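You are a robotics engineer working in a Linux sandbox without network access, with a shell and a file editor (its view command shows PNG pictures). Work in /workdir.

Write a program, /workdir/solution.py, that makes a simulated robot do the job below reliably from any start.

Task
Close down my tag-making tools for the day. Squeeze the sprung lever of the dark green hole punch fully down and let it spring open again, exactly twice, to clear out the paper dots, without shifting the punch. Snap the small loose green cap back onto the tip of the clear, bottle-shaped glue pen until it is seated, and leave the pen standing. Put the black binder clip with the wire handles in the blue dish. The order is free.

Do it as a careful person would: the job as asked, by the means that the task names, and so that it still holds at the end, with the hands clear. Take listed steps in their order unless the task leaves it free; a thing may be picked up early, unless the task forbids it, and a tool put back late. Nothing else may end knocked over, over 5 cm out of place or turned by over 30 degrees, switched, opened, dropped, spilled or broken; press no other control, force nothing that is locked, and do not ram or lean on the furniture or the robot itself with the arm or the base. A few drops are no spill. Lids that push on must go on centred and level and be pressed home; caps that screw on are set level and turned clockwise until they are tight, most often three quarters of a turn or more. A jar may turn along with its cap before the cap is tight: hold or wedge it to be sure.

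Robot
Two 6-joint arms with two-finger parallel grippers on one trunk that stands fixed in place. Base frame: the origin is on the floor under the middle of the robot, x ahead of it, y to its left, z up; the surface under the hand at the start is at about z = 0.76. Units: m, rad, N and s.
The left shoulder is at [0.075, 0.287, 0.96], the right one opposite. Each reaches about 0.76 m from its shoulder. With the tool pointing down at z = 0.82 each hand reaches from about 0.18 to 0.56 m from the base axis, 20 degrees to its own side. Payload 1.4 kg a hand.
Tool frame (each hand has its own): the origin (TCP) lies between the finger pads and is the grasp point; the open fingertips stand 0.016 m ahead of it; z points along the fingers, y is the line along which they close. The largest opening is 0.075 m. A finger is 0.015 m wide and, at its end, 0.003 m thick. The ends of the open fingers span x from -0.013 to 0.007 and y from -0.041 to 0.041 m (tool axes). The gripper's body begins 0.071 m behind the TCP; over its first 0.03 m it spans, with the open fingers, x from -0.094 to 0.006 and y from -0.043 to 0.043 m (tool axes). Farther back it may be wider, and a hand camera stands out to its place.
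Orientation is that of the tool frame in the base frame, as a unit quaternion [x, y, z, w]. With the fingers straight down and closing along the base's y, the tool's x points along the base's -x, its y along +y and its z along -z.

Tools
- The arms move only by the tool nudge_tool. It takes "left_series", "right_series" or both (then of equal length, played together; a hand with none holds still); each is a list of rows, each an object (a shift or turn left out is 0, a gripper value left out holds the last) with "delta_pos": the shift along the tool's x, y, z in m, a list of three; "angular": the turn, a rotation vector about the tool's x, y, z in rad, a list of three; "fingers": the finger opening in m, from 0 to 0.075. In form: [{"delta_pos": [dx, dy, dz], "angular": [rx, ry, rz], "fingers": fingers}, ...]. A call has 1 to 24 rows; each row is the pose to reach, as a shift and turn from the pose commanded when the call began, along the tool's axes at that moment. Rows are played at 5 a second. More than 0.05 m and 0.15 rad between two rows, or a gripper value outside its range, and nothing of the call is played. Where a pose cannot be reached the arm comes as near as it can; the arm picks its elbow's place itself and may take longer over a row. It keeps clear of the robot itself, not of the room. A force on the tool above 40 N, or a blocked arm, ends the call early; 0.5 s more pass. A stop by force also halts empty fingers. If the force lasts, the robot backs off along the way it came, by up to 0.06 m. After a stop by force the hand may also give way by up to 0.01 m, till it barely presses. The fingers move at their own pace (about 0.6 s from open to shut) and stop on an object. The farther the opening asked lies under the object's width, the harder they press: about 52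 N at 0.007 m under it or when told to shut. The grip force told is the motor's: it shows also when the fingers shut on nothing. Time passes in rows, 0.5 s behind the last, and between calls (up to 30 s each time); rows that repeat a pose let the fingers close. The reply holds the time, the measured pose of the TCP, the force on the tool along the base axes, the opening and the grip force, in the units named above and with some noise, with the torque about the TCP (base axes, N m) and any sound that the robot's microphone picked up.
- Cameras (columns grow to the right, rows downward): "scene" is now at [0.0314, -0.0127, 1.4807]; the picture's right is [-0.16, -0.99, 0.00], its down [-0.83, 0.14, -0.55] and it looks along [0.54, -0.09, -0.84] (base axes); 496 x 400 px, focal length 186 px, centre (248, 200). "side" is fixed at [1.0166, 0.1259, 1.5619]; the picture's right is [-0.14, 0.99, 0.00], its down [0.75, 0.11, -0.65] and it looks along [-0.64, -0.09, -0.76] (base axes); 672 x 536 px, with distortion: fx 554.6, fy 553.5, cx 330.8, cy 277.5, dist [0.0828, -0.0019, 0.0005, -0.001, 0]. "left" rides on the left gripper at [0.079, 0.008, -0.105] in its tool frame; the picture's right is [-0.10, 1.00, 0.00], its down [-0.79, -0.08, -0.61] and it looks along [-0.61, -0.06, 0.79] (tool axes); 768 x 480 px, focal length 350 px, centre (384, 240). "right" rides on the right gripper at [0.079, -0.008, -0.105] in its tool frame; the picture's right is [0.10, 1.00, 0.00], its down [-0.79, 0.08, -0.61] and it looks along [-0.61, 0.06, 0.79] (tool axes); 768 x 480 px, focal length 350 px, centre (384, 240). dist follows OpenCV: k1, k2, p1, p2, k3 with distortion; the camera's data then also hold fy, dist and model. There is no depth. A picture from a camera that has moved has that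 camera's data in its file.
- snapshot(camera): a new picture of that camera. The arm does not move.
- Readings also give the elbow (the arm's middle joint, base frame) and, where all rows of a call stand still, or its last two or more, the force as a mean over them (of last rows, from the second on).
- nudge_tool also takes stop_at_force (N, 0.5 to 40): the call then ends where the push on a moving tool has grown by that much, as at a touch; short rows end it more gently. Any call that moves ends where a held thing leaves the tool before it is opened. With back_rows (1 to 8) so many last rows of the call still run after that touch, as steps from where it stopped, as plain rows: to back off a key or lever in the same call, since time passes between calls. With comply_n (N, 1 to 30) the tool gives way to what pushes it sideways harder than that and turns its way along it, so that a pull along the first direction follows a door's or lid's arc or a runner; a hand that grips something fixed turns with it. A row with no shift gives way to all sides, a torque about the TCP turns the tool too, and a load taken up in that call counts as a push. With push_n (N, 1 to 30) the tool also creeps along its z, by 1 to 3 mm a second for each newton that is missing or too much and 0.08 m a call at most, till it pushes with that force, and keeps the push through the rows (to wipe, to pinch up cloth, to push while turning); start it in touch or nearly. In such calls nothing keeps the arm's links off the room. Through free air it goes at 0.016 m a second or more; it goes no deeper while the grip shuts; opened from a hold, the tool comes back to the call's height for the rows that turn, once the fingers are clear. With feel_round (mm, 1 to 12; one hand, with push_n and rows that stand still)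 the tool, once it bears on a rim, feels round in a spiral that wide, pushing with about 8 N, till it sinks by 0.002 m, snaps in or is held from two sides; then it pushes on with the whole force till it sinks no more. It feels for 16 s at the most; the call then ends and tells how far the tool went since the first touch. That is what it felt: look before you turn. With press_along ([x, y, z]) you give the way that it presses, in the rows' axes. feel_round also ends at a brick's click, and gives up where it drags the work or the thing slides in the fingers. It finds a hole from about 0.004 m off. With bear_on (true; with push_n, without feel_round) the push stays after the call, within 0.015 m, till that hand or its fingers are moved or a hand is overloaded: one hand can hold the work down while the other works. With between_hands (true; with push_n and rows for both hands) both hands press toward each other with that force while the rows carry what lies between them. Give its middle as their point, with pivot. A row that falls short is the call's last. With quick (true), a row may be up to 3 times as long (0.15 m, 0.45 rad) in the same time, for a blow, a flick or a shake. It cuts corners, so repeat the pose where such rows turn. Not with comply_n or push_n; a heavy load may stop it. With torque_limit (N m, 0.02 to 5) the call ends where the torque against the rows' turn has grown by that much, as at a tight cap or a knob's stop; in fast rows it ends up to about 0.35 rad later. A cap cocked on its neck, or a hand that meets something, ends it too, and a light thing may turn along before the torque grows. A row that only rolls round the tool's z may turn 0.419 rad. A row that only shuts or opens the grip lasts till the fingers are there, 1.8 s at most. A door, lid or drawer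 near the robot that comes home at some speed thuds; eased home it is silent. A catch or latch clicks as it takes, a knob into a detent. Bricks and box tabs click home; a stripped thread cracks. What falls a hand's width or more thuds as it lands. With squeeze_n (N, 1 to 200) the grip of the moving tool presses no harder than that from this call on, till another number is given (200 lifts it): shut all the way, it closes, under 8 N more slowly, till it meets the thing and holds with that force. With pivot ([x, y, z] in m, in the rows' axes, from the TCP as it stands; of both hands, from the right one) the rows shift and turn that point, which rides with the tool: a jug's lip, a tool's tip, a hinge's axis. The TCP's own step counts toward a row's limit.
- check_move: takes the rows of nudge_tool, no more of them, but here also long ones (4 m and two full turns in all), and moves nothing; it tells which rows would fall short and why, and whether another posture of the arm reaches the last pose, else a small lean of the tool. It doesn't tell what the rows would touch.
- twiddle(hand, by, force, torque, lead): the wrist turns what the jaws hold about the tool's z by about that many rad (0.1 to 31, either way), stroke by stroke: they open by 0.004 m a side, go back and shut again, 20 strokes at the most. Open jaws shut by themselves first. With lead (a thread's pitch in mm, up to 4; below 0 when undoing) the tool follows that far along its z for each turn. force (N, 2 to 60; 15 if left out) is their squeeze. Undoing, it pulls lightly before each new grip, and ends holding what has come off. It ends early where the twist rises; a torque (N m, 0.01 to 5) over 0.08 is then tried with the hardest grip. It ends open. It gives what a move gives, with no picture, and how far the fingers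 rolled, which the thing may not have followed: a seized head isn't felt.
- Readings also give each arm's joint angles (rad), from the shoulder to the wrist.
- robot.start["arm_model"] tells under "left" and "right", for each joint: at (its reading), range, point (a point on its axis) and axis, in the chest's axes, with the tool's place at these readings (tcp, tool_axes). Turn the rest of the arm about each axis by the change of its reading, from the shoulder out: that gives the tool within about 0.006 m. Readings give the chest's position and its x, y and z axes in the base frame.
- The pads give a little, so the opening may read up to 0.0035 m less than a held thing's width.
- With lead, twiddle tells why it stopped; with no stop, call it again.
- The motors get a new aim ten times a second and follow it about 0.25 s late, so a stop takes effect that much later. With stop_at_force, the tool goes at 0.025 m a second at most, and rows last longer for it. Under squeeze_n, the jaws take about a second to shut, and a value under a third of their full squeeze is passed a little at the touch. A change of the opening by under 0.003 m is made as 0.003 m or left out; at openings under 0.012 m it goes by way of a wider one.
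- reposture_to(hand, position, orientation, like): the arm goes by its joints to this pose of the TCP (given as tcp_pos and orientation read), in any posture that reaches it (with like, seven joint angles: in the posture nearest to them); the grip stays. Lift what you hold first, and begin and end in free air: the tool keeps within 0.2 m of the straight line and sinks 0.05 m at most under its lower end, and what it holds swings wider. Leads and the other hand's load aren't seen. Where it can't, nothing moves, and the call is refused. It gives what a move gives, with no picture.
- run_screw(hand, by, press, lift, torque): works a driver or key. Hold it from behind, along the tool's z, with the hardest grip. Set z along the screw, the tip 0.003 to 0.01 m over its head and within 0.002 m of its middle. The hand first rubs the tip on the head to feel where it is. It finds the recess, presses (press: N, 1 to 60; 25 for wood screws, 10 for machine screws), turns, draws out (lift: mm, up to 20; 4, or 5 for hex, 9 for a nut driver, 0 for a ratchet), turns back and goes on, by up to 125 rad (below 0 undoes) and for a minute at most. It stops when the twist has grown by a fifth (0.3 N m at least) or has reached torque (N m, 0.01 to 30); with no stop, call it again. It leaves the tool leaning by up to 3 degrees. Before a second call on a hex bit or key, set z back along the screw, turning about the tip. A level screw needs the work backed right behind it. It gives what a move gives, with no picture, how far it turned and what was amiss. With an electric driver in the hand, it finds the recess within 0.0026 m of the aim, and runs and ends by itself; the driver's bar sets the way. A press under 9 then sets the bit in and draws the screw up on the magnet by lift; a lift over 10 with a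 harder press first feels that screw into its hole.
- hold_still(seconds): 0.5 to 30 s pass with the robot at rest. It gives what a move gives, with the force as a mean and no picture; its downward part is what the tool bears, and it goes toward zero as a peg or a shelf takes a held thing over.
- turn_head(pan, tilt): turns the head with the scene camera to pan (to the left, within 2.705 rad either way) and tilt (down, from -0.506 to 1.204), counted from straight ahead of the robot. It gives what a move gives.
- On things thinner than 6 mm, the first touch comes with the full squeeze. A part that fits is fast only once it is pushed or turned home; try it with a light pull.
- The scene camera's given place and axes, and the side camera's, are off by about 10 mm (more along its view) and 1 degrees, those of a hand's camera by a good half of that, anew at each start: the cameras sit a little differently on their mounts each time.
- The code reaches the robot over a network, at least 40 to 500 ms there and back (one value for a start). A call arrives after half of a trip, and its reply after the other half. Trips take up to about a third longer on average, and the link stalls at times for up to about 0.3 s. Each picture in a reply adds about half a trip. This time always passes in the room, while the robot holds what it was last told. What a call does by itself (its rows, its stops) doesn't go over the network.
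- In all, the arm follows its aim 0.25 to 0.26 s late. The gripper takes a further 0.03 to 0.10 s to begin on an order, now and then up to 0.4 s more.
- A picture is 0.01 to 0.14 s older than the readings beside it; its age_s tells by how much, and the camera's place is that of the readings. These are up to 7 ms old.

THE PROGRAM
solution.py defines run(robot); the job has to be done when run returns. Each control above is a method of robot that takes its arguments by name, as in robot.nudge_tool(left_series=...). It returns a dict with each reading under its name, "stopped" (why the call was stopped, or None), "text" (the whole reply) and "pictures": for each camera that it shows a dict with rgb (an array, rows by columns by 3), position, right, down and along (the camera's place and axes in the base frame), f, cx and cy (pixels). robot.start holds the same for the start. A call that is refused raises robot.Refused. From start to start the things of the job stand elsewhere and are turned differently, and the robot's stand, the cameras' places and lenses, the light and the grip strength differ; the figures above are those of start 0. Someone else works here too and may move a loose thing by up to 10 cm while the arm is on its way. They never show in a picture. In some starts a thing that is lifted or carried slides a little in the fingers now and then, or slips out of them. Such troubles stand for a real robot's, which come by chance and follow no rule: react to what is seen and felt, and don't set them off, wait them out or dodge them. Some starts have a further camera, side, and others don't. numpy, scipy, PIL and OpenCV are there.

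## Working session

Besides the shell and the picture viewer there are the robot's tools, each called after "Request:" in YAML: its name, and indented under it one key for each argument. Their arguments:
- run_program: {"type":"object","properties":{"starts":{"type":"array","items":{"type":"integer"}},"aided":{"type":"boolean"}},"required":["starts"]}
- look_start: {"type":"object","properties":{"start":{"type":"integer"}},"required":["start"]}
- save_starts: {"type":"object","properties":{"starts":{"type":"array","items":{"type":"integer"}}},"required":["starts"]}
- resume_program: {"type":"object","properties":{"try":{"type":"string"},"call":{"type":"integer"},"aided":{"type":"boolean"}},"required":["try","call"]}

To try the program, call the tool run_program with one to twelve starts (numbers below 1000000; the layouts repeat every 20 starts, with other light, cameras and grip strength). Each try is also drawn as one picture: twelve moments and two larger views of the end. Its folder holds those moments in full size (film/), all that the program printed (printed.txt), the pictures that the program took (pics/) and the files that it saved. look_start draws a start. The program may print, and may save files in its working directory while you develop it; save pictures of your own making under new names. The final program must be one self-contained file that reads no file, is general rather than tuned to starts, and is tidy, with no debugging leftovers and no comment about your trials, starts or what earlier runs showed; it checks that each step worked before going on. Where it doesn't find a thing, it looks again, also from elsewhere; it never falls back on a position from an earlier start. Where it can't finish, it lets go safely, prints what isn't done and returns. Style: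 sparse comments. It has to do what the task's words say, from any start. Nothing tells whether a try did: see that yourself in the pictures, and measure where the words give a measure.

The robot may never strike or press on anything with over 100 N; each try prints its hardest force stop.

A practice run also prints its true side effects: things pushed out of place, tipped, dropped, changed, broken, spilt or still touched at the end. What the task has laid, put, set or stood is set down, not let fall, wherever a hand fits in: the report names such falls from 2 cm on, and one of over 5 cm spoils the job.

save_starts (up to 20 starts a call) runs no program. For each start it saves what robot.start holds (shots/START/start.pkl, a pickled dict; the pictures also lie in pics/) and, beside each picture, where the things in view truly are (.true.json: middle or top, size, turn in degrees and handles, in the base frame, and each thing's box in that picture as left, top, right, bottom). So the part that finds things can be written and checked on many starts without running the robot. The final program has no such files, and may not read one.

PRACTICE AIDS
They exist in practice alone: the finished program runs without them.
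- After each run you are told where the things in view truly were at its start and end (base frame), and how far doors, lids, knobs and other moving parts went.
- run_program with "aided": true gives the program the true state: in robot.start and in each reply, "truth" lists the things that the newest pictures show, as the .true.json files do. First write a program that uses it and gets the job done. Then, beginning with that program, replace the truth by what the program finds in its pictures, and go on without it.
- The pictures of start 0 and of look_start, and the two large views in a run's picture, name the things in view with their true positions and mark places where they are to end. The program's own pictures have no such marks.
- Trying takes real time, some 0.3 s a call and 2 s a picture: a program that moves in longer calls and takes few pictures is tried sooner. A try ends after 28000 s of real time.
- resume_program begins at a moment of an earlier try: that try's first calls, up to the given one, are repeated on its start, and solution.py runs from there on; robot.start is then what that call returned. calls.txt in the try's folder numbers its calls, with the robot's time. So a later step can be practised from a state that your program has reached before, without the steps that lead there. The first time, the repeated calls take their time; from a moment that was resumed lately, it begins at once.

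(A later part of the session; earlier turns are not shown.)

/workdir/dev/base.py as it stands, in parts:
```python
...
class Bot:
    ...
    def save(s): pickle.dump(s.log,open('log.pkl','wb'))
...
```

View /workdir/v/a.png

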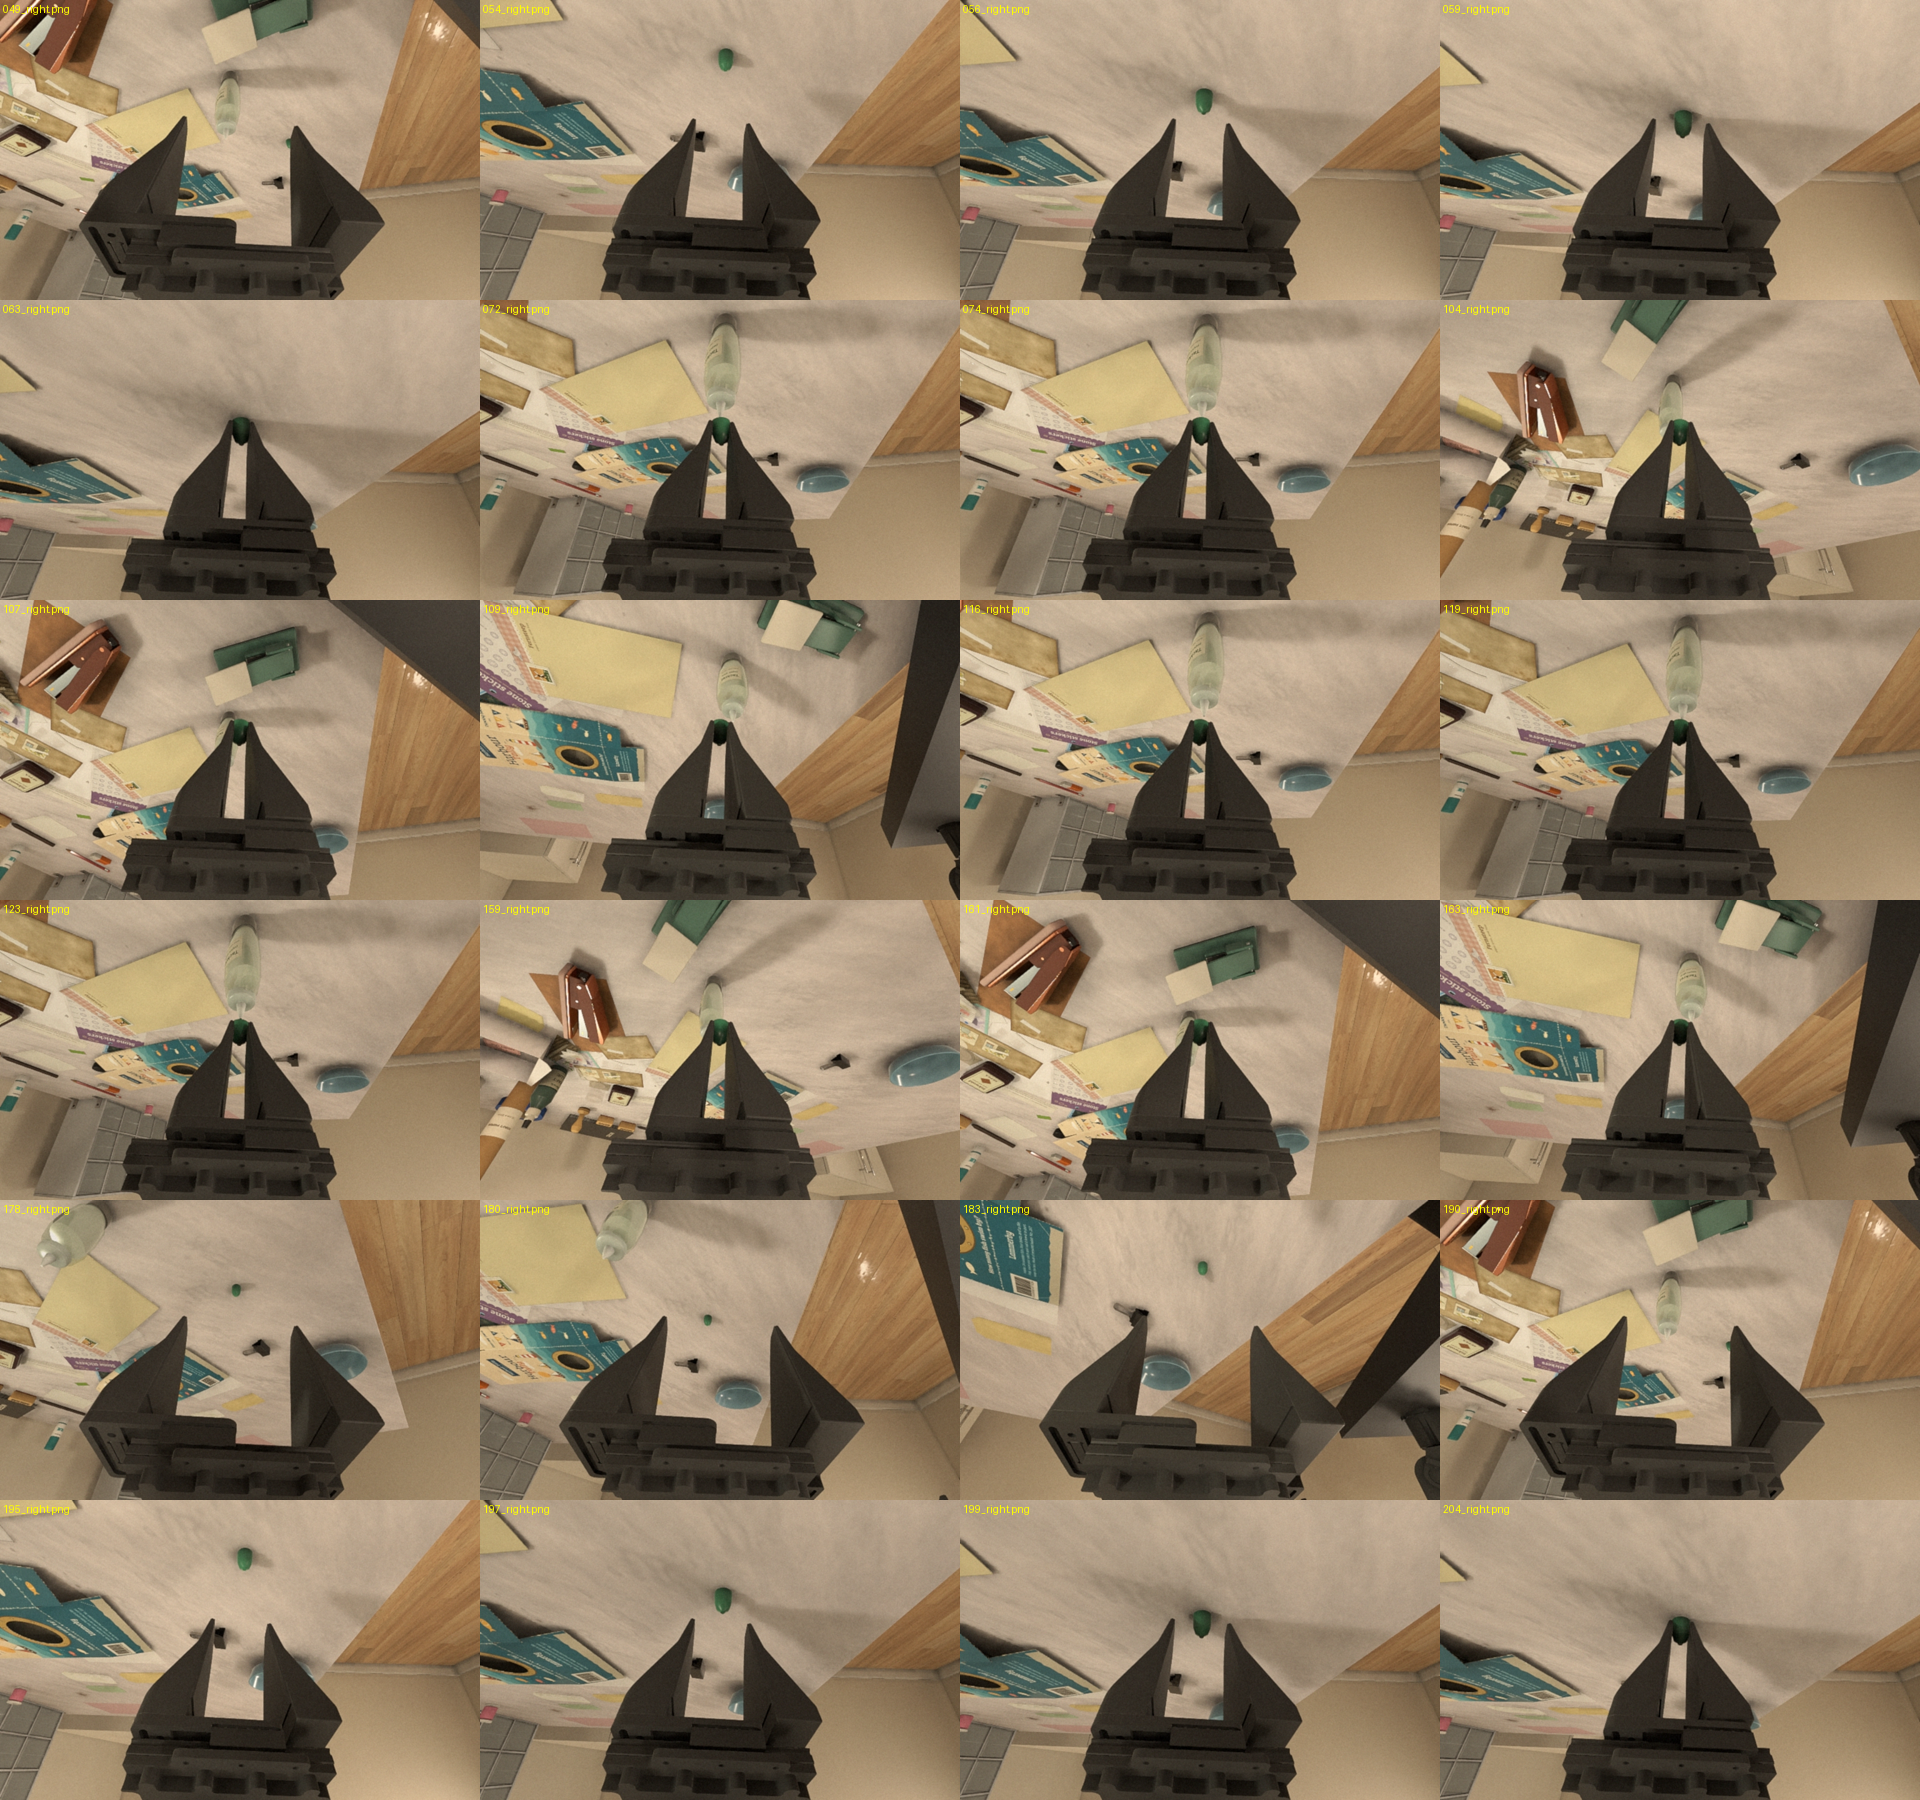

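```bash
cd /workdir && wc -l solution.py && grep -n "^def \|^class \|    def " solution.py | sed -n 1,200p
```

```text
1623 solution.py
22:class Trouble(Exception):
26:class Again(Trouble):
32:def norm(v):
36:def turn(v):
40:def turn_of(R):
44:def wrap(a):
48:def flat(angle):
52:def spot(xy, height=0.0):
56:def attitude(heading, lean, roll=0.0):
61:def ramp(x, low, high):
65:def lathe(*profile):
70:def prism(half, *outline):
75:def block(half, x0, x1, z0, z1):
79:def gripper(width):
87:def pose_gap(p, R, p0, R0):
91:class Chain:
94:    def __init__(self, model, chest):
105:    def frames(self, q):
114:    def pose(self, q):
117:    def jacobian(self, q, offset=(0, 0, 0)):
123:    def solve(self, p, R, q, margin=0.0):
127:        def damped(J, gap, turning):
148:    def load(self, q):
165:def colours(rgb, hint=None):
184:class View:
187:    def __init__(self, picture, hand=None, hint=None):
208:    def project(self, points):
212:    def sees(self, points, border=0):
216:    def bareness(self, points):
221:    def rays(self, uv):
225:    def lift(self, uv, height=0.0):
230:    def hide(self, parts):
241:    def flatten(self):
265:    def match(self, other, reach, half=16):
298:    def ground(self, uv):
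308:def find_tips(grey, guesses):
336:class Body:
341:    def __init__(self, start, hand):
349:    def bend(self, q):
352:    def tool(self, q, offset=(0, 0, 0)):
357:    def joints(self, p, R, q, margin=0.0):
365:    def mount(self):
368:    def holder(self, view):
374:    def camera(self, q):
382:    def tip_pixels(self, width, errors=None):
389:class Survey:
392:    def __init__(self, start):
396:    def add(self, picture, hand, q):
410:    def link(self, view, reach, count=4):
425:    def polish(self):
435:    def measure_tips(self, hand, width):
444:    def adjust(self, rounds):
449:        def add(columns, J, gap):
489:class Patch:
494:    def __init__(self, view, shape, p, R, slack=0.008):
508:    def draw(self, p, R):
517:    def score(self, p, R):
526:def agreement(patches, p, R):
533:def climb(score, start, steps, fine=0.04):
540:class Shape:
546:    def __init__(self, name, paint, solids, enough, bulk, covers=(), turns=False, rim=0.004, detail=None):
555:    def pose(place):
558:    def alike(self, one, two):
561:    def patches(self, views, place):
565:    def judge(self, views, place):
568:    def fit(self, views, place, step=0.003, fine=0.04):
578:    def guesses(self, view):
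598:    def find(self, views, shown=1.5):
620:def edge_strength(view, points, along):
627:    def sample(source, at):
630:    def change(d):
640:def pen_axis(views, place):
659:def wire_strength(views, place):
698:class Arm:
701:    def __init__(self, rig, hand):
710:    def read(self, name):
713:    def q(self):
716:    def pose(self, point=(0, 0, 0)):
719:    def apart(self, q1, q2):
722:    def heading(self, p):
725:    def distance(self, p):
728:    def joints(self, p, R, margin=0.02):
732:    def reaches(self, p, R):
738:    def parts(self, q, width):
746:    def series(self, aims, fingers=None):
754:    def allowed(self, q, force):
761:    def play(self, aims, fingers=None, **options):
778:    def glide(self, goals, pace=0.04, fingers=None):
794:    def line(self, p, R, q):
805:    def follow(self, path, **options):
813:    def move(self, p, R, **options):
816:    def ascent(self, q):
822:    def rise(self, **options):
833:    def travel(self, p, R, fingers=OPEN):
841:    def park(self):
846:    def fingers(self, width):
849:    def grip(self, squeeze):
854:    def release(self, width):
858:    def correction(self, gap, J):
864:    def creep(self, p, R, point):
875:    def settle(self, p, R, point=(0, 0, 0), aside=0.0008, up=0.001, tries=12):
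888:    def bearing(self, q, force, point):
892:    def push(self, point):
899:class Rig:
902:    def __init__(self, robot):
908:    def call(self, name, **arguments):
918:    def other(self, arm):
921:    def look(self, arm):
929:    def mask(self, view):
947:def skin(width):
955:def lean_of(R):
959:class Job:
960:    def __init__(self, robot):
968:    def sweep(self, arm):
978:    def survey(self):
989:    def surveyed(self):
992:    def forget(self, thing):
996:    def spot_in(self, thing, views):
1006:    def view_of(self, arm, place, height=0.0, twist=0.0):
1020:    def handiest(self, place):
1024:    def take_up(self, arm):
1028:    def seek(self, thing):
1041:    def shape_of(self, thing):
1047:    def place_of(self, thing):
1051:    def still_there(self, shape, view):
1061:    def has_moved(self, shape):
1070:    def give_up(self, why, *shapes):
1074:    def expect(self, shape, arm):
1082:    def mind_pen(self, arm, p):
1091:    def room(self, arm, poses, width, spare):
1106:    def stance(self, arm, options, width, spare, limit=np.inf, force=5):
1126:    def twists(arm, target, lean, point, twists=TWISTS):
1132:    def free_spots(self, near, distances, radius):
1146:    def lift(self, arm, shape, cargo):
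1153:    def set_down(self, arm, p, R):
1164:    def clear_hands(self):
1177:    def plan_cap(self, cap, spare):
1192:    def close_in(self, arm, shape, R, height):
1205:    def miss(self, arm, shape, width):
1211:    def held_cap(self, arm, view, rim, axes):
1218:        def score(shift):
1228:    def pick_cap(self, shape):
1240:    def aim_cap(self, arm, rim, axes, R):
1262:    def lower_cap(self, arm, rim, R, axis):
1275:    def press_cap(self, arm, rim, axis):
1282:        def lean_on(force):
1297:    def seat_cap(self, arm, rim, axes):
1318:    def cap_pen(self):
1333:    def leave_pen(self, arm, shift):
1348:    def stand_cap(self):
1371:    def pen_capped(self):
1389:    def plan_clip(self, limit=np.inf, force=5):
1405:    def plan_shift(self, arm, R):
1416:    def shift_pen(self):
1427:    def plan_drop(self, arm, middle, lean):
1441:    def pick_clip(self, arm, p, R):
1462:    def carry(self, arm, p, R):
1474:    def stow_clip(self):
1501:    def clip_stowed(self):
1519:    def paddle(self, angle):
1524:    def lever_angle(self, arm):
1529:    def plan_punch(self):
1540:    def stroke(self, arm, R):
1542:        def aim(angle, force):
1563:    def work_punch(self):
1580:    def punched(self):
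1587:    def attempt(self, step, done):
1603:    def withdraw(self):
1611:def run(robot):
```

```bash
cd /workdir && sed -n 70,240p runs/050_start7432/calls.txt | cut -c1-200
```

```text
70 97.0 s nudge_tool
71 98.0 s nudge_tool
72 99.4 s nudge_tool
73 100.5 s nudge_tool
74 101.5 s nudge_tool
75 102.5 s nudge_tool
76 103.5 s nudge_tool
77 104.6 s nudge_tool
78 105.6 s nudge_tool
79 106.6 s nudge_tool
80 107.7 s nudge_tool
81 108.7 s nudge_tool
82 110.5 s nudge_tool
83 112.0 s nudge_tool
84 113.6 s nudge_tool
85 114.8 s nudge_tool
86 117.3 s nudge_tool
87 117.4 s snapshot
88 120.3 s nudge_tool
89 120.4 s snapshot
90 123.3 s nudge_tool
91 123.5 s snapshot
92 124.3 s check_move
93 126.5 s nudge_tool
94 127.5 s nudge_tool
95 128.8 s nudge_tool
96 129.8 s nudge_tool
97 129.9 s snapshot
98 131.4 s nudge_tool
99 132.4 s nudge_tool
100 132.6 s snapshot
101 134.2 s nudge_tool
102 135.2 s nudge_tool
103 135.3 s snapshot
104 136.8 s nudge_tool
105 137.8 s nudge_tool
106 138.9 s nudge_tool
107 139.9 s nudge_tool
108 141.0 s nudge_tool
109 142.0 s nudge_tool
110 143.0 s nudge_tool
111 144.1 s nudge_tool
112 145.1 s nudge_tool
113 146.1 s nudge_tool
114 147.1 s nudge_tool
115 148.2 s nudge_tool
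116 149.2 s nudge_tool
117 150.2 s nudge_tool
118 151.2 s nudge_tool
119 152.7 s nudge_tool
120 153.7 s nudge_tool
121 154.7 s nudge_tool
122 155.7 s nudge_tool
123 156.8 s nudge_tool
124 157.8 s nudge_tool
125 158.8 s nudge_tool
126 159.9 s nudge_tool
127 160.9 s nudge_tool
128 161.9 s nudge_tool
129 162.9 s nudge_tool
130 164.8 s nudge_tool
131 166.2 s nudge_tool
132 167.6 s nudge_tool
133 168.8 s nudge_tool
134 171.3 s nudge_tool
135 171.4 s snapshot
136 174.2 s nudge_tool
137 174.4 s snapshot
138 177.2 s nudge_tool
139 177.3 s snapshot
140 180.4 s nudge_tool
141 182.2 s nudge_tool
142 183.7 s nudge_tool
143 184.7 s nudge_tool
144 185.7 s nudge_tool
145 186.8 s nudge_tool
146 187.8 s nudge_tool
147 188.8 s nudge_tool
148 190.4 s nudge_tool
149 192.5 s nudge_tool
150 194.3 s nudge_tool
151 196.5 s nudge_tool
152 196.6 s snapshot
153 199.2 s nudge_tool
154 199.4 s snapshot
155 202.1 s nudge_tool
156 202.2 s snapshot
157 207.5 s nudge_tool
158 207.7 s check_move
159 207.8 s check_move
160 208.0 s check_move
161 208.1 s check_move
162 211.3 s nudge_tool
163 211.5 s snapshot
164 214.5 s nudge_tool
165 216.2 s nudge_tool
166 217.2 s nudge_tool
167 217.3 s snapshot
168 219.7 s nudge_tool
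169 219.8 s snapshot
170 221.5 s nudge_tool
171 221.6 s snapshot
172 223.1 s nudge_tool
173 224.1 s nudge_tool
174 227.3 s nudge_tool
175 227.5 s snapshot
176 229.5 s nudge_tool
177 229.7 s check_move
178 231.5 s nudge_tool
179 233.8 s nudge_tool
180 234.8 s nudge_tool
181 236.2 s nudge_tool
182 237.2 s nudge_tool
183 237.3 s snapshot
184 239.0 s nudge_tool
185 240.1 s nudge_tool
186 241.1 s nudge_tool
187 242.1 s nudge_tool
188 243.1 s nudge_tool
189 244.1 s nudge_tool
190 245.2 s nudge_tool
191 246.6 s nudge_tool
192 247.6 s nudge_tool
193 248.7 s nudge_tool
194 249.7 s nudge_tool
195 250.7 s nudge_tool
196 251.7 s nudge_tool
197 252.8 s nudge_tool
198 253.8 s nudge_tool
199 255.6 s nudge_tool
200 257.0 s nudge_tool
201 258.7 s nudge_tool
202 260.6 s nudge_tool
203 261.6 s nudge_tool
204 264.8 s nudge_tool
205 270.3 s nudge_tool
206 271.1 s nudge_tool
207 271.2 s snapshot
208 271.8 s check_move
209 274.3 s nudge_tool
210 276.1 s nudge_tool
211 277.1 s nudge_tool
212 277.2 s snapshot
213 279.0 s nudge_tool
214 279.1 s snapshot
215 281.0 s nudge_tool
216 282.0 s nudge_tool
217 285.1 s nudge_tool
218 286.5 s nudge_tool
219 288.3 s nudge_tool
220 288.5 s check_move
221 290.9 s nudge_tool
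222 291.0 s snapshot
223 293.4 s nudge_tool
224 294.4 s nudge_tool
225 294.5 s snapshot
226 296.6 s nudge_tool
227 298.5 s nudge_tool
228 300.1 s nudge_tool
229 301.6 s nudge_tool
230 301.7 s snapshot
231 305.4 s nudge_tool
232 305.6 s check_move
233 305.7 s check_move
234 309.0 s nudge_tool
235 309.1 s snapshot
236 311.4 s nudge_tool
237 312.6 s nudge_tool
238 312.7 s snapshot
239 314.9 s nudge_tool
240 315.0 s snapshot
```

```bash
cd /workdir && sed -n 845,900p solution.py && sed -n 1140,1390p solution.py && sed -n 1515,1623p solution.py
```

```text
    def fingers(self, width):
        self.play([self.aim] * 4, width)

    def grip(self, squeeze):
        """Shuts the fingers with this force, and gives their opening."""
        self.play([self.aim] * 4, 0.0, squeeze_n=squeeze)
        return self.read("width")

    def release(self, width):
        self.held, self.cargo = 0.0, np.zeros((0, 3))
        self.fingers(width)

    def correction(self, gap, J):
        """The small turn of the joints that makes up a gap in the pose, best of all in its position."""
        weight = 1 / np.repeat([0.0003, 0.02], 3)
        A = J * weight[:, None]
        return np.linalg.solve(A.T @ A + np.diag(1e6 / np.array([10, 10, 2, 10, 10, 5]) ** 2), A.T @ (gap * weight))

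    def creep(self, p, R, point):
        """One small step of a point of the tool towards p, against the joints' friction."""
        q = self.q()
        now, R0, J = self.body.tool(q, point)
        step = self.correction(pose_gap(p, R, now, R0), J)
        lead = self.aim - q + 0.7 * step
        if abs(step[1]) > 0.002:
            lead[1] += np.sign(step[1]) * max(0.008 - np.sign(step[1]) * (self.aim - q)[1], 0)
        most = 0.02 + LAG + np.abs(step)
        self.glide([q + np.clip(lead, -most, most)])

    def settle(self, p, R, point=(0, 0, 0), aside=0.0008, up=0.001, tries=12):
        """Brings a point of the tool to p, and tells whether it got there."""
        for n in range(tries + 1):
            gap, ease = pose_gap(p, R, *self.pose(point)), 1 + 0.6 * n / tries
            if norm(gap[:2]) < aside * ease and abs(gap[2]) < up * ease and norm(gap[3:]) < 0.03 + 0.003 * n:
                return True
            if n < tries:
                self.creep(p, R, point)
        if norm(gap[:3]) > 0.02:
            self.unsure = True
            raise Again(f"the {self.hand} hand could not get to its place")
        return False

    def bearing(self, q, force, point):
        """The aim at which the arm, standing at q, presses a point of the tool down with this force."""
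        return q - force * self.body.tool(q, point)[2][2] / GAINS

    def push(self, point):
        """The force with which the joints press a point of the tool down."""
        q = self.q()
        lever = self.body.tool(q, point)[2][2]
        return -(GAINS * (self.aim - q)) @ lever / (lever @ lever)


class Rig:
    """The robot, its two arms and all that its cameras have seen."""
                if all(norm(p - middle) > size + radius for middle, size in others):
                    if any(view.bareness(p + ring) > 0.9 for view in self.rig.survey.views):
                        yield p

    # ------------------------------------------------------------ taking up and putting back

    def lift(self, arm, shape, cargo):
        """Takes note of what the shut fingers hold, as points in the tool frame, and raises it."""
        p, R = arm.pose()
        arm.held, arm.cargo, self.carried = arm.read("width"), cargo, (arm, shape, p, R)
        self.forget(shape)
        arm.move(p + 0.03 * UP, R, pace=0.015)

    def set_down(self, arm, p, R):
        """Puts what the hand holds on the table, with the tool above p."""
        p = spot(p, 0.0005 - (arm.cargo @ R[2]).min())
        arm.travel(p + 0.025 * UP, R)
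        arm.move(p + 0.004 * UP, R, pace=0.008)
        arm.settle(p, R, aside=0.003, tries=5)
        self.last[self.carried[1].name], self.carried = p, None
        arm.release(arm.held + 0.02)
        arm.move(p + 0.03 * UP, R, pace=0.012)
        arm.rise()

    def clear_hands(self):
        """Puts back what is still held; what was lost will be sought under the hand."""
        if self.carried:
            arm, shape, p, R = self.carried
            try:
                if arm.held:
                    self.set_down(arm, p, R)
            finally:
                if self.carried and not arm.held:
                    self.last[shape.name], self.carried = arm.pose(TIP)[0], None

    # ------------------------------------------------------------ the cap

    def plan_cap(self, cap, spare):
        pen = spot(self.places[PEN], COLLAR + PINCH)
        best = (np.inf, None, None)
        for lean in (0.42, 0.32, 0.52, 0.2, 0.62, 0.72, 0.8):
            for arm in self.arms:
                cost = 2.5 * abs(lean - 0.4) + 2 * max(arm.distance(cap), arm.distance(pen))
                pick = self.stance(arm, self.twists(arm, cap, lean, TIP), 0.035, spare, best[0] - cost)
                if pick:
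                    cost += pick[0]
                    put = self.stance(arm, self.twists(arm, pen, lean, TIP), 0.035, PEN, best[0] - cost, 20)
                    best = (cost + put[0], arm, pick[2]) if put else best
        if best[1] is None:
            self.give_up("no hand can bring the cap to the pen", self.shape_of(CAP), PEN)
        return best[1:]

    def close_in(self, arm, shape, R, height):
        """Comes down over the cap, looking at it again and again, and shuts the fingers at this height."""
        self.mind_pen(arm, self.places[shape])
        arm.travel(spot(self.places[shape], height + 0.07) - R @ TIP, R, 0.035)
        views = []
        for above in (0.07, 0.025, 0.004):
            arm.move(spot(self.places[shape], height + above) - R @ TIP, R, pace=0.012)
            views.append(self.expect(shape, arm))
            self.places[shape] = shape.fit(views, self.places[shape])
        arm.settle(spot(self.places[shape], height), R, TIP)
        if not 0.007 < arm.grip(GENTLE) < 0.017:
            self.miss(arm, shape, 0.035)

    def miss(self, arm, shape, width):
        arm.fingers(width)
        arm.rise(pace=0.015)
        self.forget(shape)
        raise Again(f"the fingers missed the {shape.name}")

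    def held_cap(self, arm, view, rim, axes):
        """Where the cap's rim is in the tool frame; None if it doesn't show as it should."""
        p, R = arm.body.holder(view)
        patch = Patch(view, CAP, p + R @ rim, R @ axes)
        across = np.cross([0, 1, 0], rim - arm.body.lens)
        steps = np.c_[[0, 1, 0], across / norm(across)]

        def score(shift):
            return patch.score(p + R @ (rim + steps @ shift), R @ axes)[0]

        still = np.zeros(2)
        shift = climb(score, still, np.full(2, 0.002))
        if score(shift) < 0.5:
            return None
        doubtful = score(shift) < 0.8 and score(still) > 0.7 * score(shift)
        return rim if doubtful else rim + steps @ shift

    def pick_cap(self, shape):
        base = shape.points[:, 2].min()
        arm, R = self.plan_cap(spot(self.places[shape], base + PINCH), PEN if shape is CAP_ON_PEN else CAP)
        self.close_in(arm, shape, R, base + PINCH)
        p, R = arm.pose()
        rim = self.held_cap(arm, self.rig.look(arm), R.T @ (spot(self.places[shape], base) - p) * [1, 0, 1], R.T)
        if rim is None:
            self.miss(arm, shape, 0.035)
        self.rig.snapped = False
        self.lift(arm, shape, rim + CAP.points @ R)
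        return arm, rim, R.T

    def aim_cap(self, arm, rim, axes, R):
        """Lines the cap up over the nozzle by sight. Gives the rim and the pen's axis as the arm reckons it."""
        pen, axis, first = self.places[PEN], spot(self.places[PEN]), rim
        for _ in range(3):
            arm.settle(axis + (NOZZLE + 0.006) * UP, R, rim, up=0.002)
            view = self.rig.look(arm)
            rim = self.held_cap(arm, view, rim, axes)
            if rim is not None:
                arm.cargo = rim + CAP.points @ axes.T
            if rim is None or norm(rim - first) > 0.004:
                raise Again("the cap slid in the fingers")
            seen, plain = pen_axis([view], pen)
            if plain < 0.28 or norm(seen - pen) > 0.004:
                return rim, None
            p, held = arm.body.holder(view)
            side = R[:, 1]
            off = (spot(seen) - p - held @ rim) @ side
            axis += side * ((arm.pose(rim)[0] - axis) @ side + off)
            if abs(off) < 0.001:
                break
        return rim, axis

    def lower_cap(self, arm, rim, R, axis):
        """Lowers the cap over the nozzle; False if its rim stays on the nozzle's tip."""
        arm.settle(axis + (NOZZLE + 0.004) * UP, R, rim, 0.0007, 0.002)
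        at_tip = 0
        for _ in range(25):
            off = arm.pose(rim)[0] - axis
            at_tip = at_tip + 1 if abs(off[2] - NOZZLE) < 0.002 else 0
            if off[2] < COLLAR + 0.004 or (arm.aim - arm.q())[1] > (0.018 if at_tip > 3 else 0.035):
                break
            waiting = off[2] > NOZZLE + 0.002 and norm(off[:2]) > 0.0013
            arm.creep(axis + (off[2] - 0.003 * (not waiting)) * UP, R, rim)
        return off[2] < NOZZLE - 0.005

    def press_cap(self, arm, rim, axis):
        """Presses straight down till the cap snaps."""
        arm.grip(FIRM)
        q0, lead, trim = arm.q(), 0.5 * (arm.aim - arm.q()), np.zeros(6)
        J = arm.body.tool(q0, rim)[2]
        q0 = q0 + arm.correction(np.r_[axis + COLLAR * UP - arm.pose(rim)[0], 0, 0, 0], J)

        def lean_on(force):
            arm.glide([arm.bearing(q0, force, rim) + lead + trim])
            off = arm.pose(rim)[0] - axis
            trim[:] += 0.6 * arm.correction(np.r_[-off[:2], 0, 0, 0, 0], J)
            return norm(off[:2]) < 0.007 and off[2] > COLLAR - 0.004 - 0.0003 * force

        force, steady = 0.0, True
        while steady and not self.rig.snapped and force < min(13 + 1.5 * self.misses, 19):
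            force += 1.5
            steady = lean_on(force)
        if self.rig.snapped:
            lean_on(force + 2)
        arm.glide(np.linspace(arm.aim, arm.q(), 6)[1:])
        arm.grip(GENTLE)

    def seat_cap(self, arm, rim, axes):
        """One try at bringing the held cap onto the pen."""
        pen = self.places[PEN]
        put = self.stance(arm, self.twists(arm, spot(pen, COLLAR), lean_of(axes.T), rim), 0.035, PEN, force=18)
        if put is None:
            raise Again("this hand cannot bring the cap to the pen")
        R = put[2]
        arm.travel(spot(pen, 0.145) - R @ rim, R)
        arm.move(spot(pen, 0.122) - R @ rim, R, pace=0.012)
        rim, axis = self.aim_cap(arm, rim, axes, R)
        if axis is not None:
            ahead = np.cross(R[:, 1], UP)
            axis += (0, 0.002, 0, -0.002)[self.misses % 4] * ahead
            if self.lower_cap(arm, rim, R, axis + SHORT * ahead):
                self.press_cap(arm, rim, axis)
            if self.rig.snapped:
                return
            self.misses += 1
            arm.move(axis + (NOZZLE + 0.008) * UP - R @ rim, R, pace=0.008)
        self.seek(PEN)

    def cap_pen(self):
        self.place_of(PEN)
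        shape = self.shape_of(CAP)
        if shape is LYING_CAP:
            return self.stand_cap()
        arm, rim, axes = self.pick_cap(shape)
        for _ in range(2):
            self.seat_cap(arm, rim, axes)
            if self.rig.snapped:
                self.places[CAP_ON_PEN] = self.last[CAP.name] = self.places[PEN]
                self.carried = None
                barred = CLIP in self.places and DISH in self.places and not self.plan_clip(force=0)
                return self.leave_pen(arm, self.plan_shift(arm, arm.pose()[1]) if barred else None)
        raise Again("the cap did not snap on")

    def leave_pen(self, arm, shift):
        """Lets go of the cap on the pen, after setting the pen aside by the shift, if there is one."""
        p, R = arm.pose()
        if shift is not None:
            self.shifted = True
            arm.move(p + 0.01 * UP, R, pace=0.005)
            arm.move(p + shift + 0.008 * UP, R, pace=0.008)
            arm.settle(p + shift + 0.003 * UP, R, aside=0.002, up=0.002, tries=4)
            arm.settle(p + shift, R, aside=0.002, tries=4)
            self.places[PEN] = self.places[CAP_ON_PEN] = self.places[CAP_ON_PEN] + (arm.pose()[0] - p) * [1, 1, 0]
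        arm.release(0.04)
        p, R = arm.pose()
        arm.move(p + 0.04 * UP, R, pace=0.012)
        arm.rise()

    def stand_cap(self):
        """Stands the lying cap on its rim, or else lays it so that this can be done next."""
        cap = self.places[LYING_CAP]
        wide, ahead = TWISTS + (-1.6, 1.6, -1.95, 1.95), TWISTS[:3]
        ways = [(np.pi, 0.8, -0.42, wide), (np.pi, 0.7, -0.5, wide), (0, -0.45, 0.8, wide)]
        for lean in (0.4, 0.15, 0.65):
            ways += [(np.pi, lean, lean, ahead), (0, lean, lean, wide[-2:])]
        for (end, before, after, twists), arm in product(ways, sorted(self.arms, key=lambda arm: arm.distance(cap))):
            R = attitude(cap[2] + end, before)
            if not self.stance(arm, [(0, spot(cap, 0.0045) - R @ TIP, R)], 0.035, LYING_CAP):
                continue
            options = [(cost + 5 * norm(free - spot(cap)), p, R2)
                       for free in self.free_spots(cap, (0, 0.05, 0.1, 0.15), 0.025)
                       for cost, p, R2 in self.twists(arm, free + 0.006 * UP, after, TIP, twists)
                       if before != after or 0.38 < arm.distance(free) < 0.5]
            put = self.stance(arm, options, 0.035, LYING_CAP)
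            if put:
                self.close_in(arm, LYING_CAP, R, 0.0045)
                (p, R), (origin, axes) = arm.pose(), Shape.pose(self.places[LYING_CAP])
                self.lift(arm, LYING_CAP, (origin + LYING_CAP.points @ axes.T - p) @ R)
                return self.set_down(arm, *put[1:])
        raise Trouble("the cap lies where no hand can stand it up")

    def pen_capped(self):
        """Whether the cap has snapped and shows on the pen, which may have shifted under it."""
        if not (self.rig.snapped and CAP_ON_PEN in self.places):
            return False
        last = self.places[CAP_ON_PEN]
        view = self.view_of(self.handiest(last), last, COLLAR)
        place = CAP_ON_PEN.fit([view], last, 0.005)
        score, seen = CAP_ON_PEN.judge([view], place)
        if score > 0.55 and seen > 0.5:
            self.places[CAP_ON_PEN] = place
        else:
            self.seek(CAP)
        if CAP_ON_PEN in self.places:
            self.places[PEN] = self.places[CAP_ON_PEN]
        return CAP_ON_PEN in self.places

    # ------------------------------------------------------------ the clip

    def plan_clip(self, limit=np.inf, force=5):
        """How to take the clip by its two ends, best with the lean that it takes to reach the dish."""
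        return black > 0.12

    # ------------------------------------------------------------ the punch

    def paddle(self, angle):
        """The point of the lever that the fingers press, with the lever turned down by this angle."""
        p, R = Shape.pose(self.places[PUNCH])
        return p + R @ ([-0.036, 0, 0.034] + turn([0, angle, 0]) @ [0.078, 0, 0.0266])

    def lever_angle(self, arm):
        p, R = Shape.pose(self.places[PUNCH])
        x, _, z = R.T @ (arm.pose(TOE)[0] - p) - [-0.036, 0, 0.034]
        return np.arctan2(0.0266, 0.078) - np.arctan2(z, x)

    def plan_punch(self):
        self.place_of(PUNCH)
        target, best = self.paddle(TRAVEL), None
        for arm in sorted(self.arms, key=lambda arm: arm.distance(target)):
            options = [(cost + 2 * abs(lean - 0.3) + 3 * arm.distance(target), p, R, arm)
                       for lean in (0.3, 0.15, 0, 0.45, 0.6) for cost, p, R in self.twists(arm, target, lean, TOE)]
            best = self.stance(arm, options, 0.03, PUNCH, best[0] if best else np.inf, 42) or best
        if best is None:
            self.give_up("no hand can get at the punch", PUNCH)
        return best[3], best[2]

    def stroke(self, arm, R):
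        """Presses the lever to its stop and lets it up again; tells whether it was fully down."""
        def aim(angle, force):
            return arm.bearing(arm.body.joints(self.paddle(angle) - R @ TOE, R, arm.q())[0], force, TOE)

        arm.grip(FIRM)
        arm.settle(self.paddle(0) + 0.003 * UP, R, TOE, 0.0012, 0.002)
        most = min(29, 20 * LEAD / arm.apart(aim(TRAVEL, 20), aim(TRAVEL, 0)))
        angle, force, full, shares = 0.0, 0.0, 0, [0.8, 0.6, 0.4, 0.2, 0]
        for _ in range(20):
            stood, ahead = arm.q(), np.clip(TRAVEL + 0.02 - angle, 0, 0.035)
            full += force + 2.5 > most
            stopped = arm.glide([aim(angle + ahead, min(force + 2.5, most))])
            if stopped or self.lever_angle(arm) < angle - 0.1:
                arm.aim, arm.unsure, shares = stood, True, []  # the robot now aims at where the hand stood
                break
            angle, force = self.lever_angle(arm), arm.push(TOE)
            if full == 2 or arm.read("force")[2] > 35 or (angle > 0.5 * TRAVEL and force < 6):
                break
        arm.glide([aim(share * min(angle, TRAVEL), share * 0.75 * force) for share in shares] + [aim(-0.05, 0)], 0.012)
        arm.move(self.paddle(0) + 0.02 * UP - R @ TOE, R, pace=0.012)
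        return bool(force > 15 and angle > TRAVEL - (0.12 if force > 27 else 0.02))

    def work_punch(self):
        arm, R = self.plan_punch()
        self.mind_pen(arm, self.places[PUNCH])
        arm.travel(self.paddle(0) + 0.06 * UP - R @ TOE, R, 0.05)
        self.expect(PUNCH, arm)
        arm.move(self.paddle(0) + 0.016 * UP - R @ TOE, R, pace=0.012)
        self.expect(PUNCH, arm)
        while self.strokes < 2:
            down = self.stroke(arm, R)
            self.strokes += down
            if not down or arm.unsure:
                self.forget(PUNCH)
                raise Again("the lever did not go smoothly down to its stop")
            arm.fingers(0.05)
            self.expect(PUNCH, arm)
        arm.rise()

    def punched(self):
        """Whether the lever has been down twice, and the punch has been seen with it up again."""
        self.place_of(PUNCH)
        return self.strokes == 2

    # ------------------------------------------------------------ the whole

    def attempt(self, step, done):
        """Works at a step till it is seen to be done; gives what is amiss if it is not."""
        amiss = "it did not work out"
        for tries_left in range(6, -1, -1):
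            try:
                self.clear_hands()
                if done():
                    return None
                if tries_left:
                    step()
            except Again as trouble:
                amiss = str(trouble)
            except Exception as trouble:
                return str(trouble) or repr(trouble)
        return amiss

    def withdraw(self):
        for move in [self.clear_hands] + [arm.park for arm in self.arms]:
            try:
                move()
            except Exception as trouble:
                print(f"The hands may not be clear: {trouble}.")


def run(robot):
    job = Job(robot)
    steps = {"capping the glue pen": (job.cap_pen, job.pen_capped),
             "putting the clip in the dish": (job.stow_clip, job.clip_stowed),
             "working the punch twice": (job.work_punch, job.punched)}
    amiss = dict.fromkeys(steps, job.attempt(job.survey, job.surveyed))
    if job.surveyed():
        for _ in range(2):
            amiss = {name: job.attempt(*step) for name, step in steps.items()}
    job.withdraw()
    for name, why in amiss.items():
        if why:
            print(f"Not done: {name} ({why}).")
```

```bash
cd /workdir && python3 - <<'E'
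from PIL import Image
import glob
a=Image.open('runs/050_start7432/pics/329_left.png').crop((324,90,444,210)).resize((600,600),Image.BICUBIC)
f=sorted(glob.glob('runs/050_start7433/pics/*.png'))[-2]
b=Image.open(f).crop((324,90,444,210)).resize((600,600),Image.BICUBIC)
s=Image.new('RGB',(1200,600)); s.paste(a,(0,0)); s.paste(b,(600,0)); s.save('v/a.png')
E
```

```text
(no output)
```

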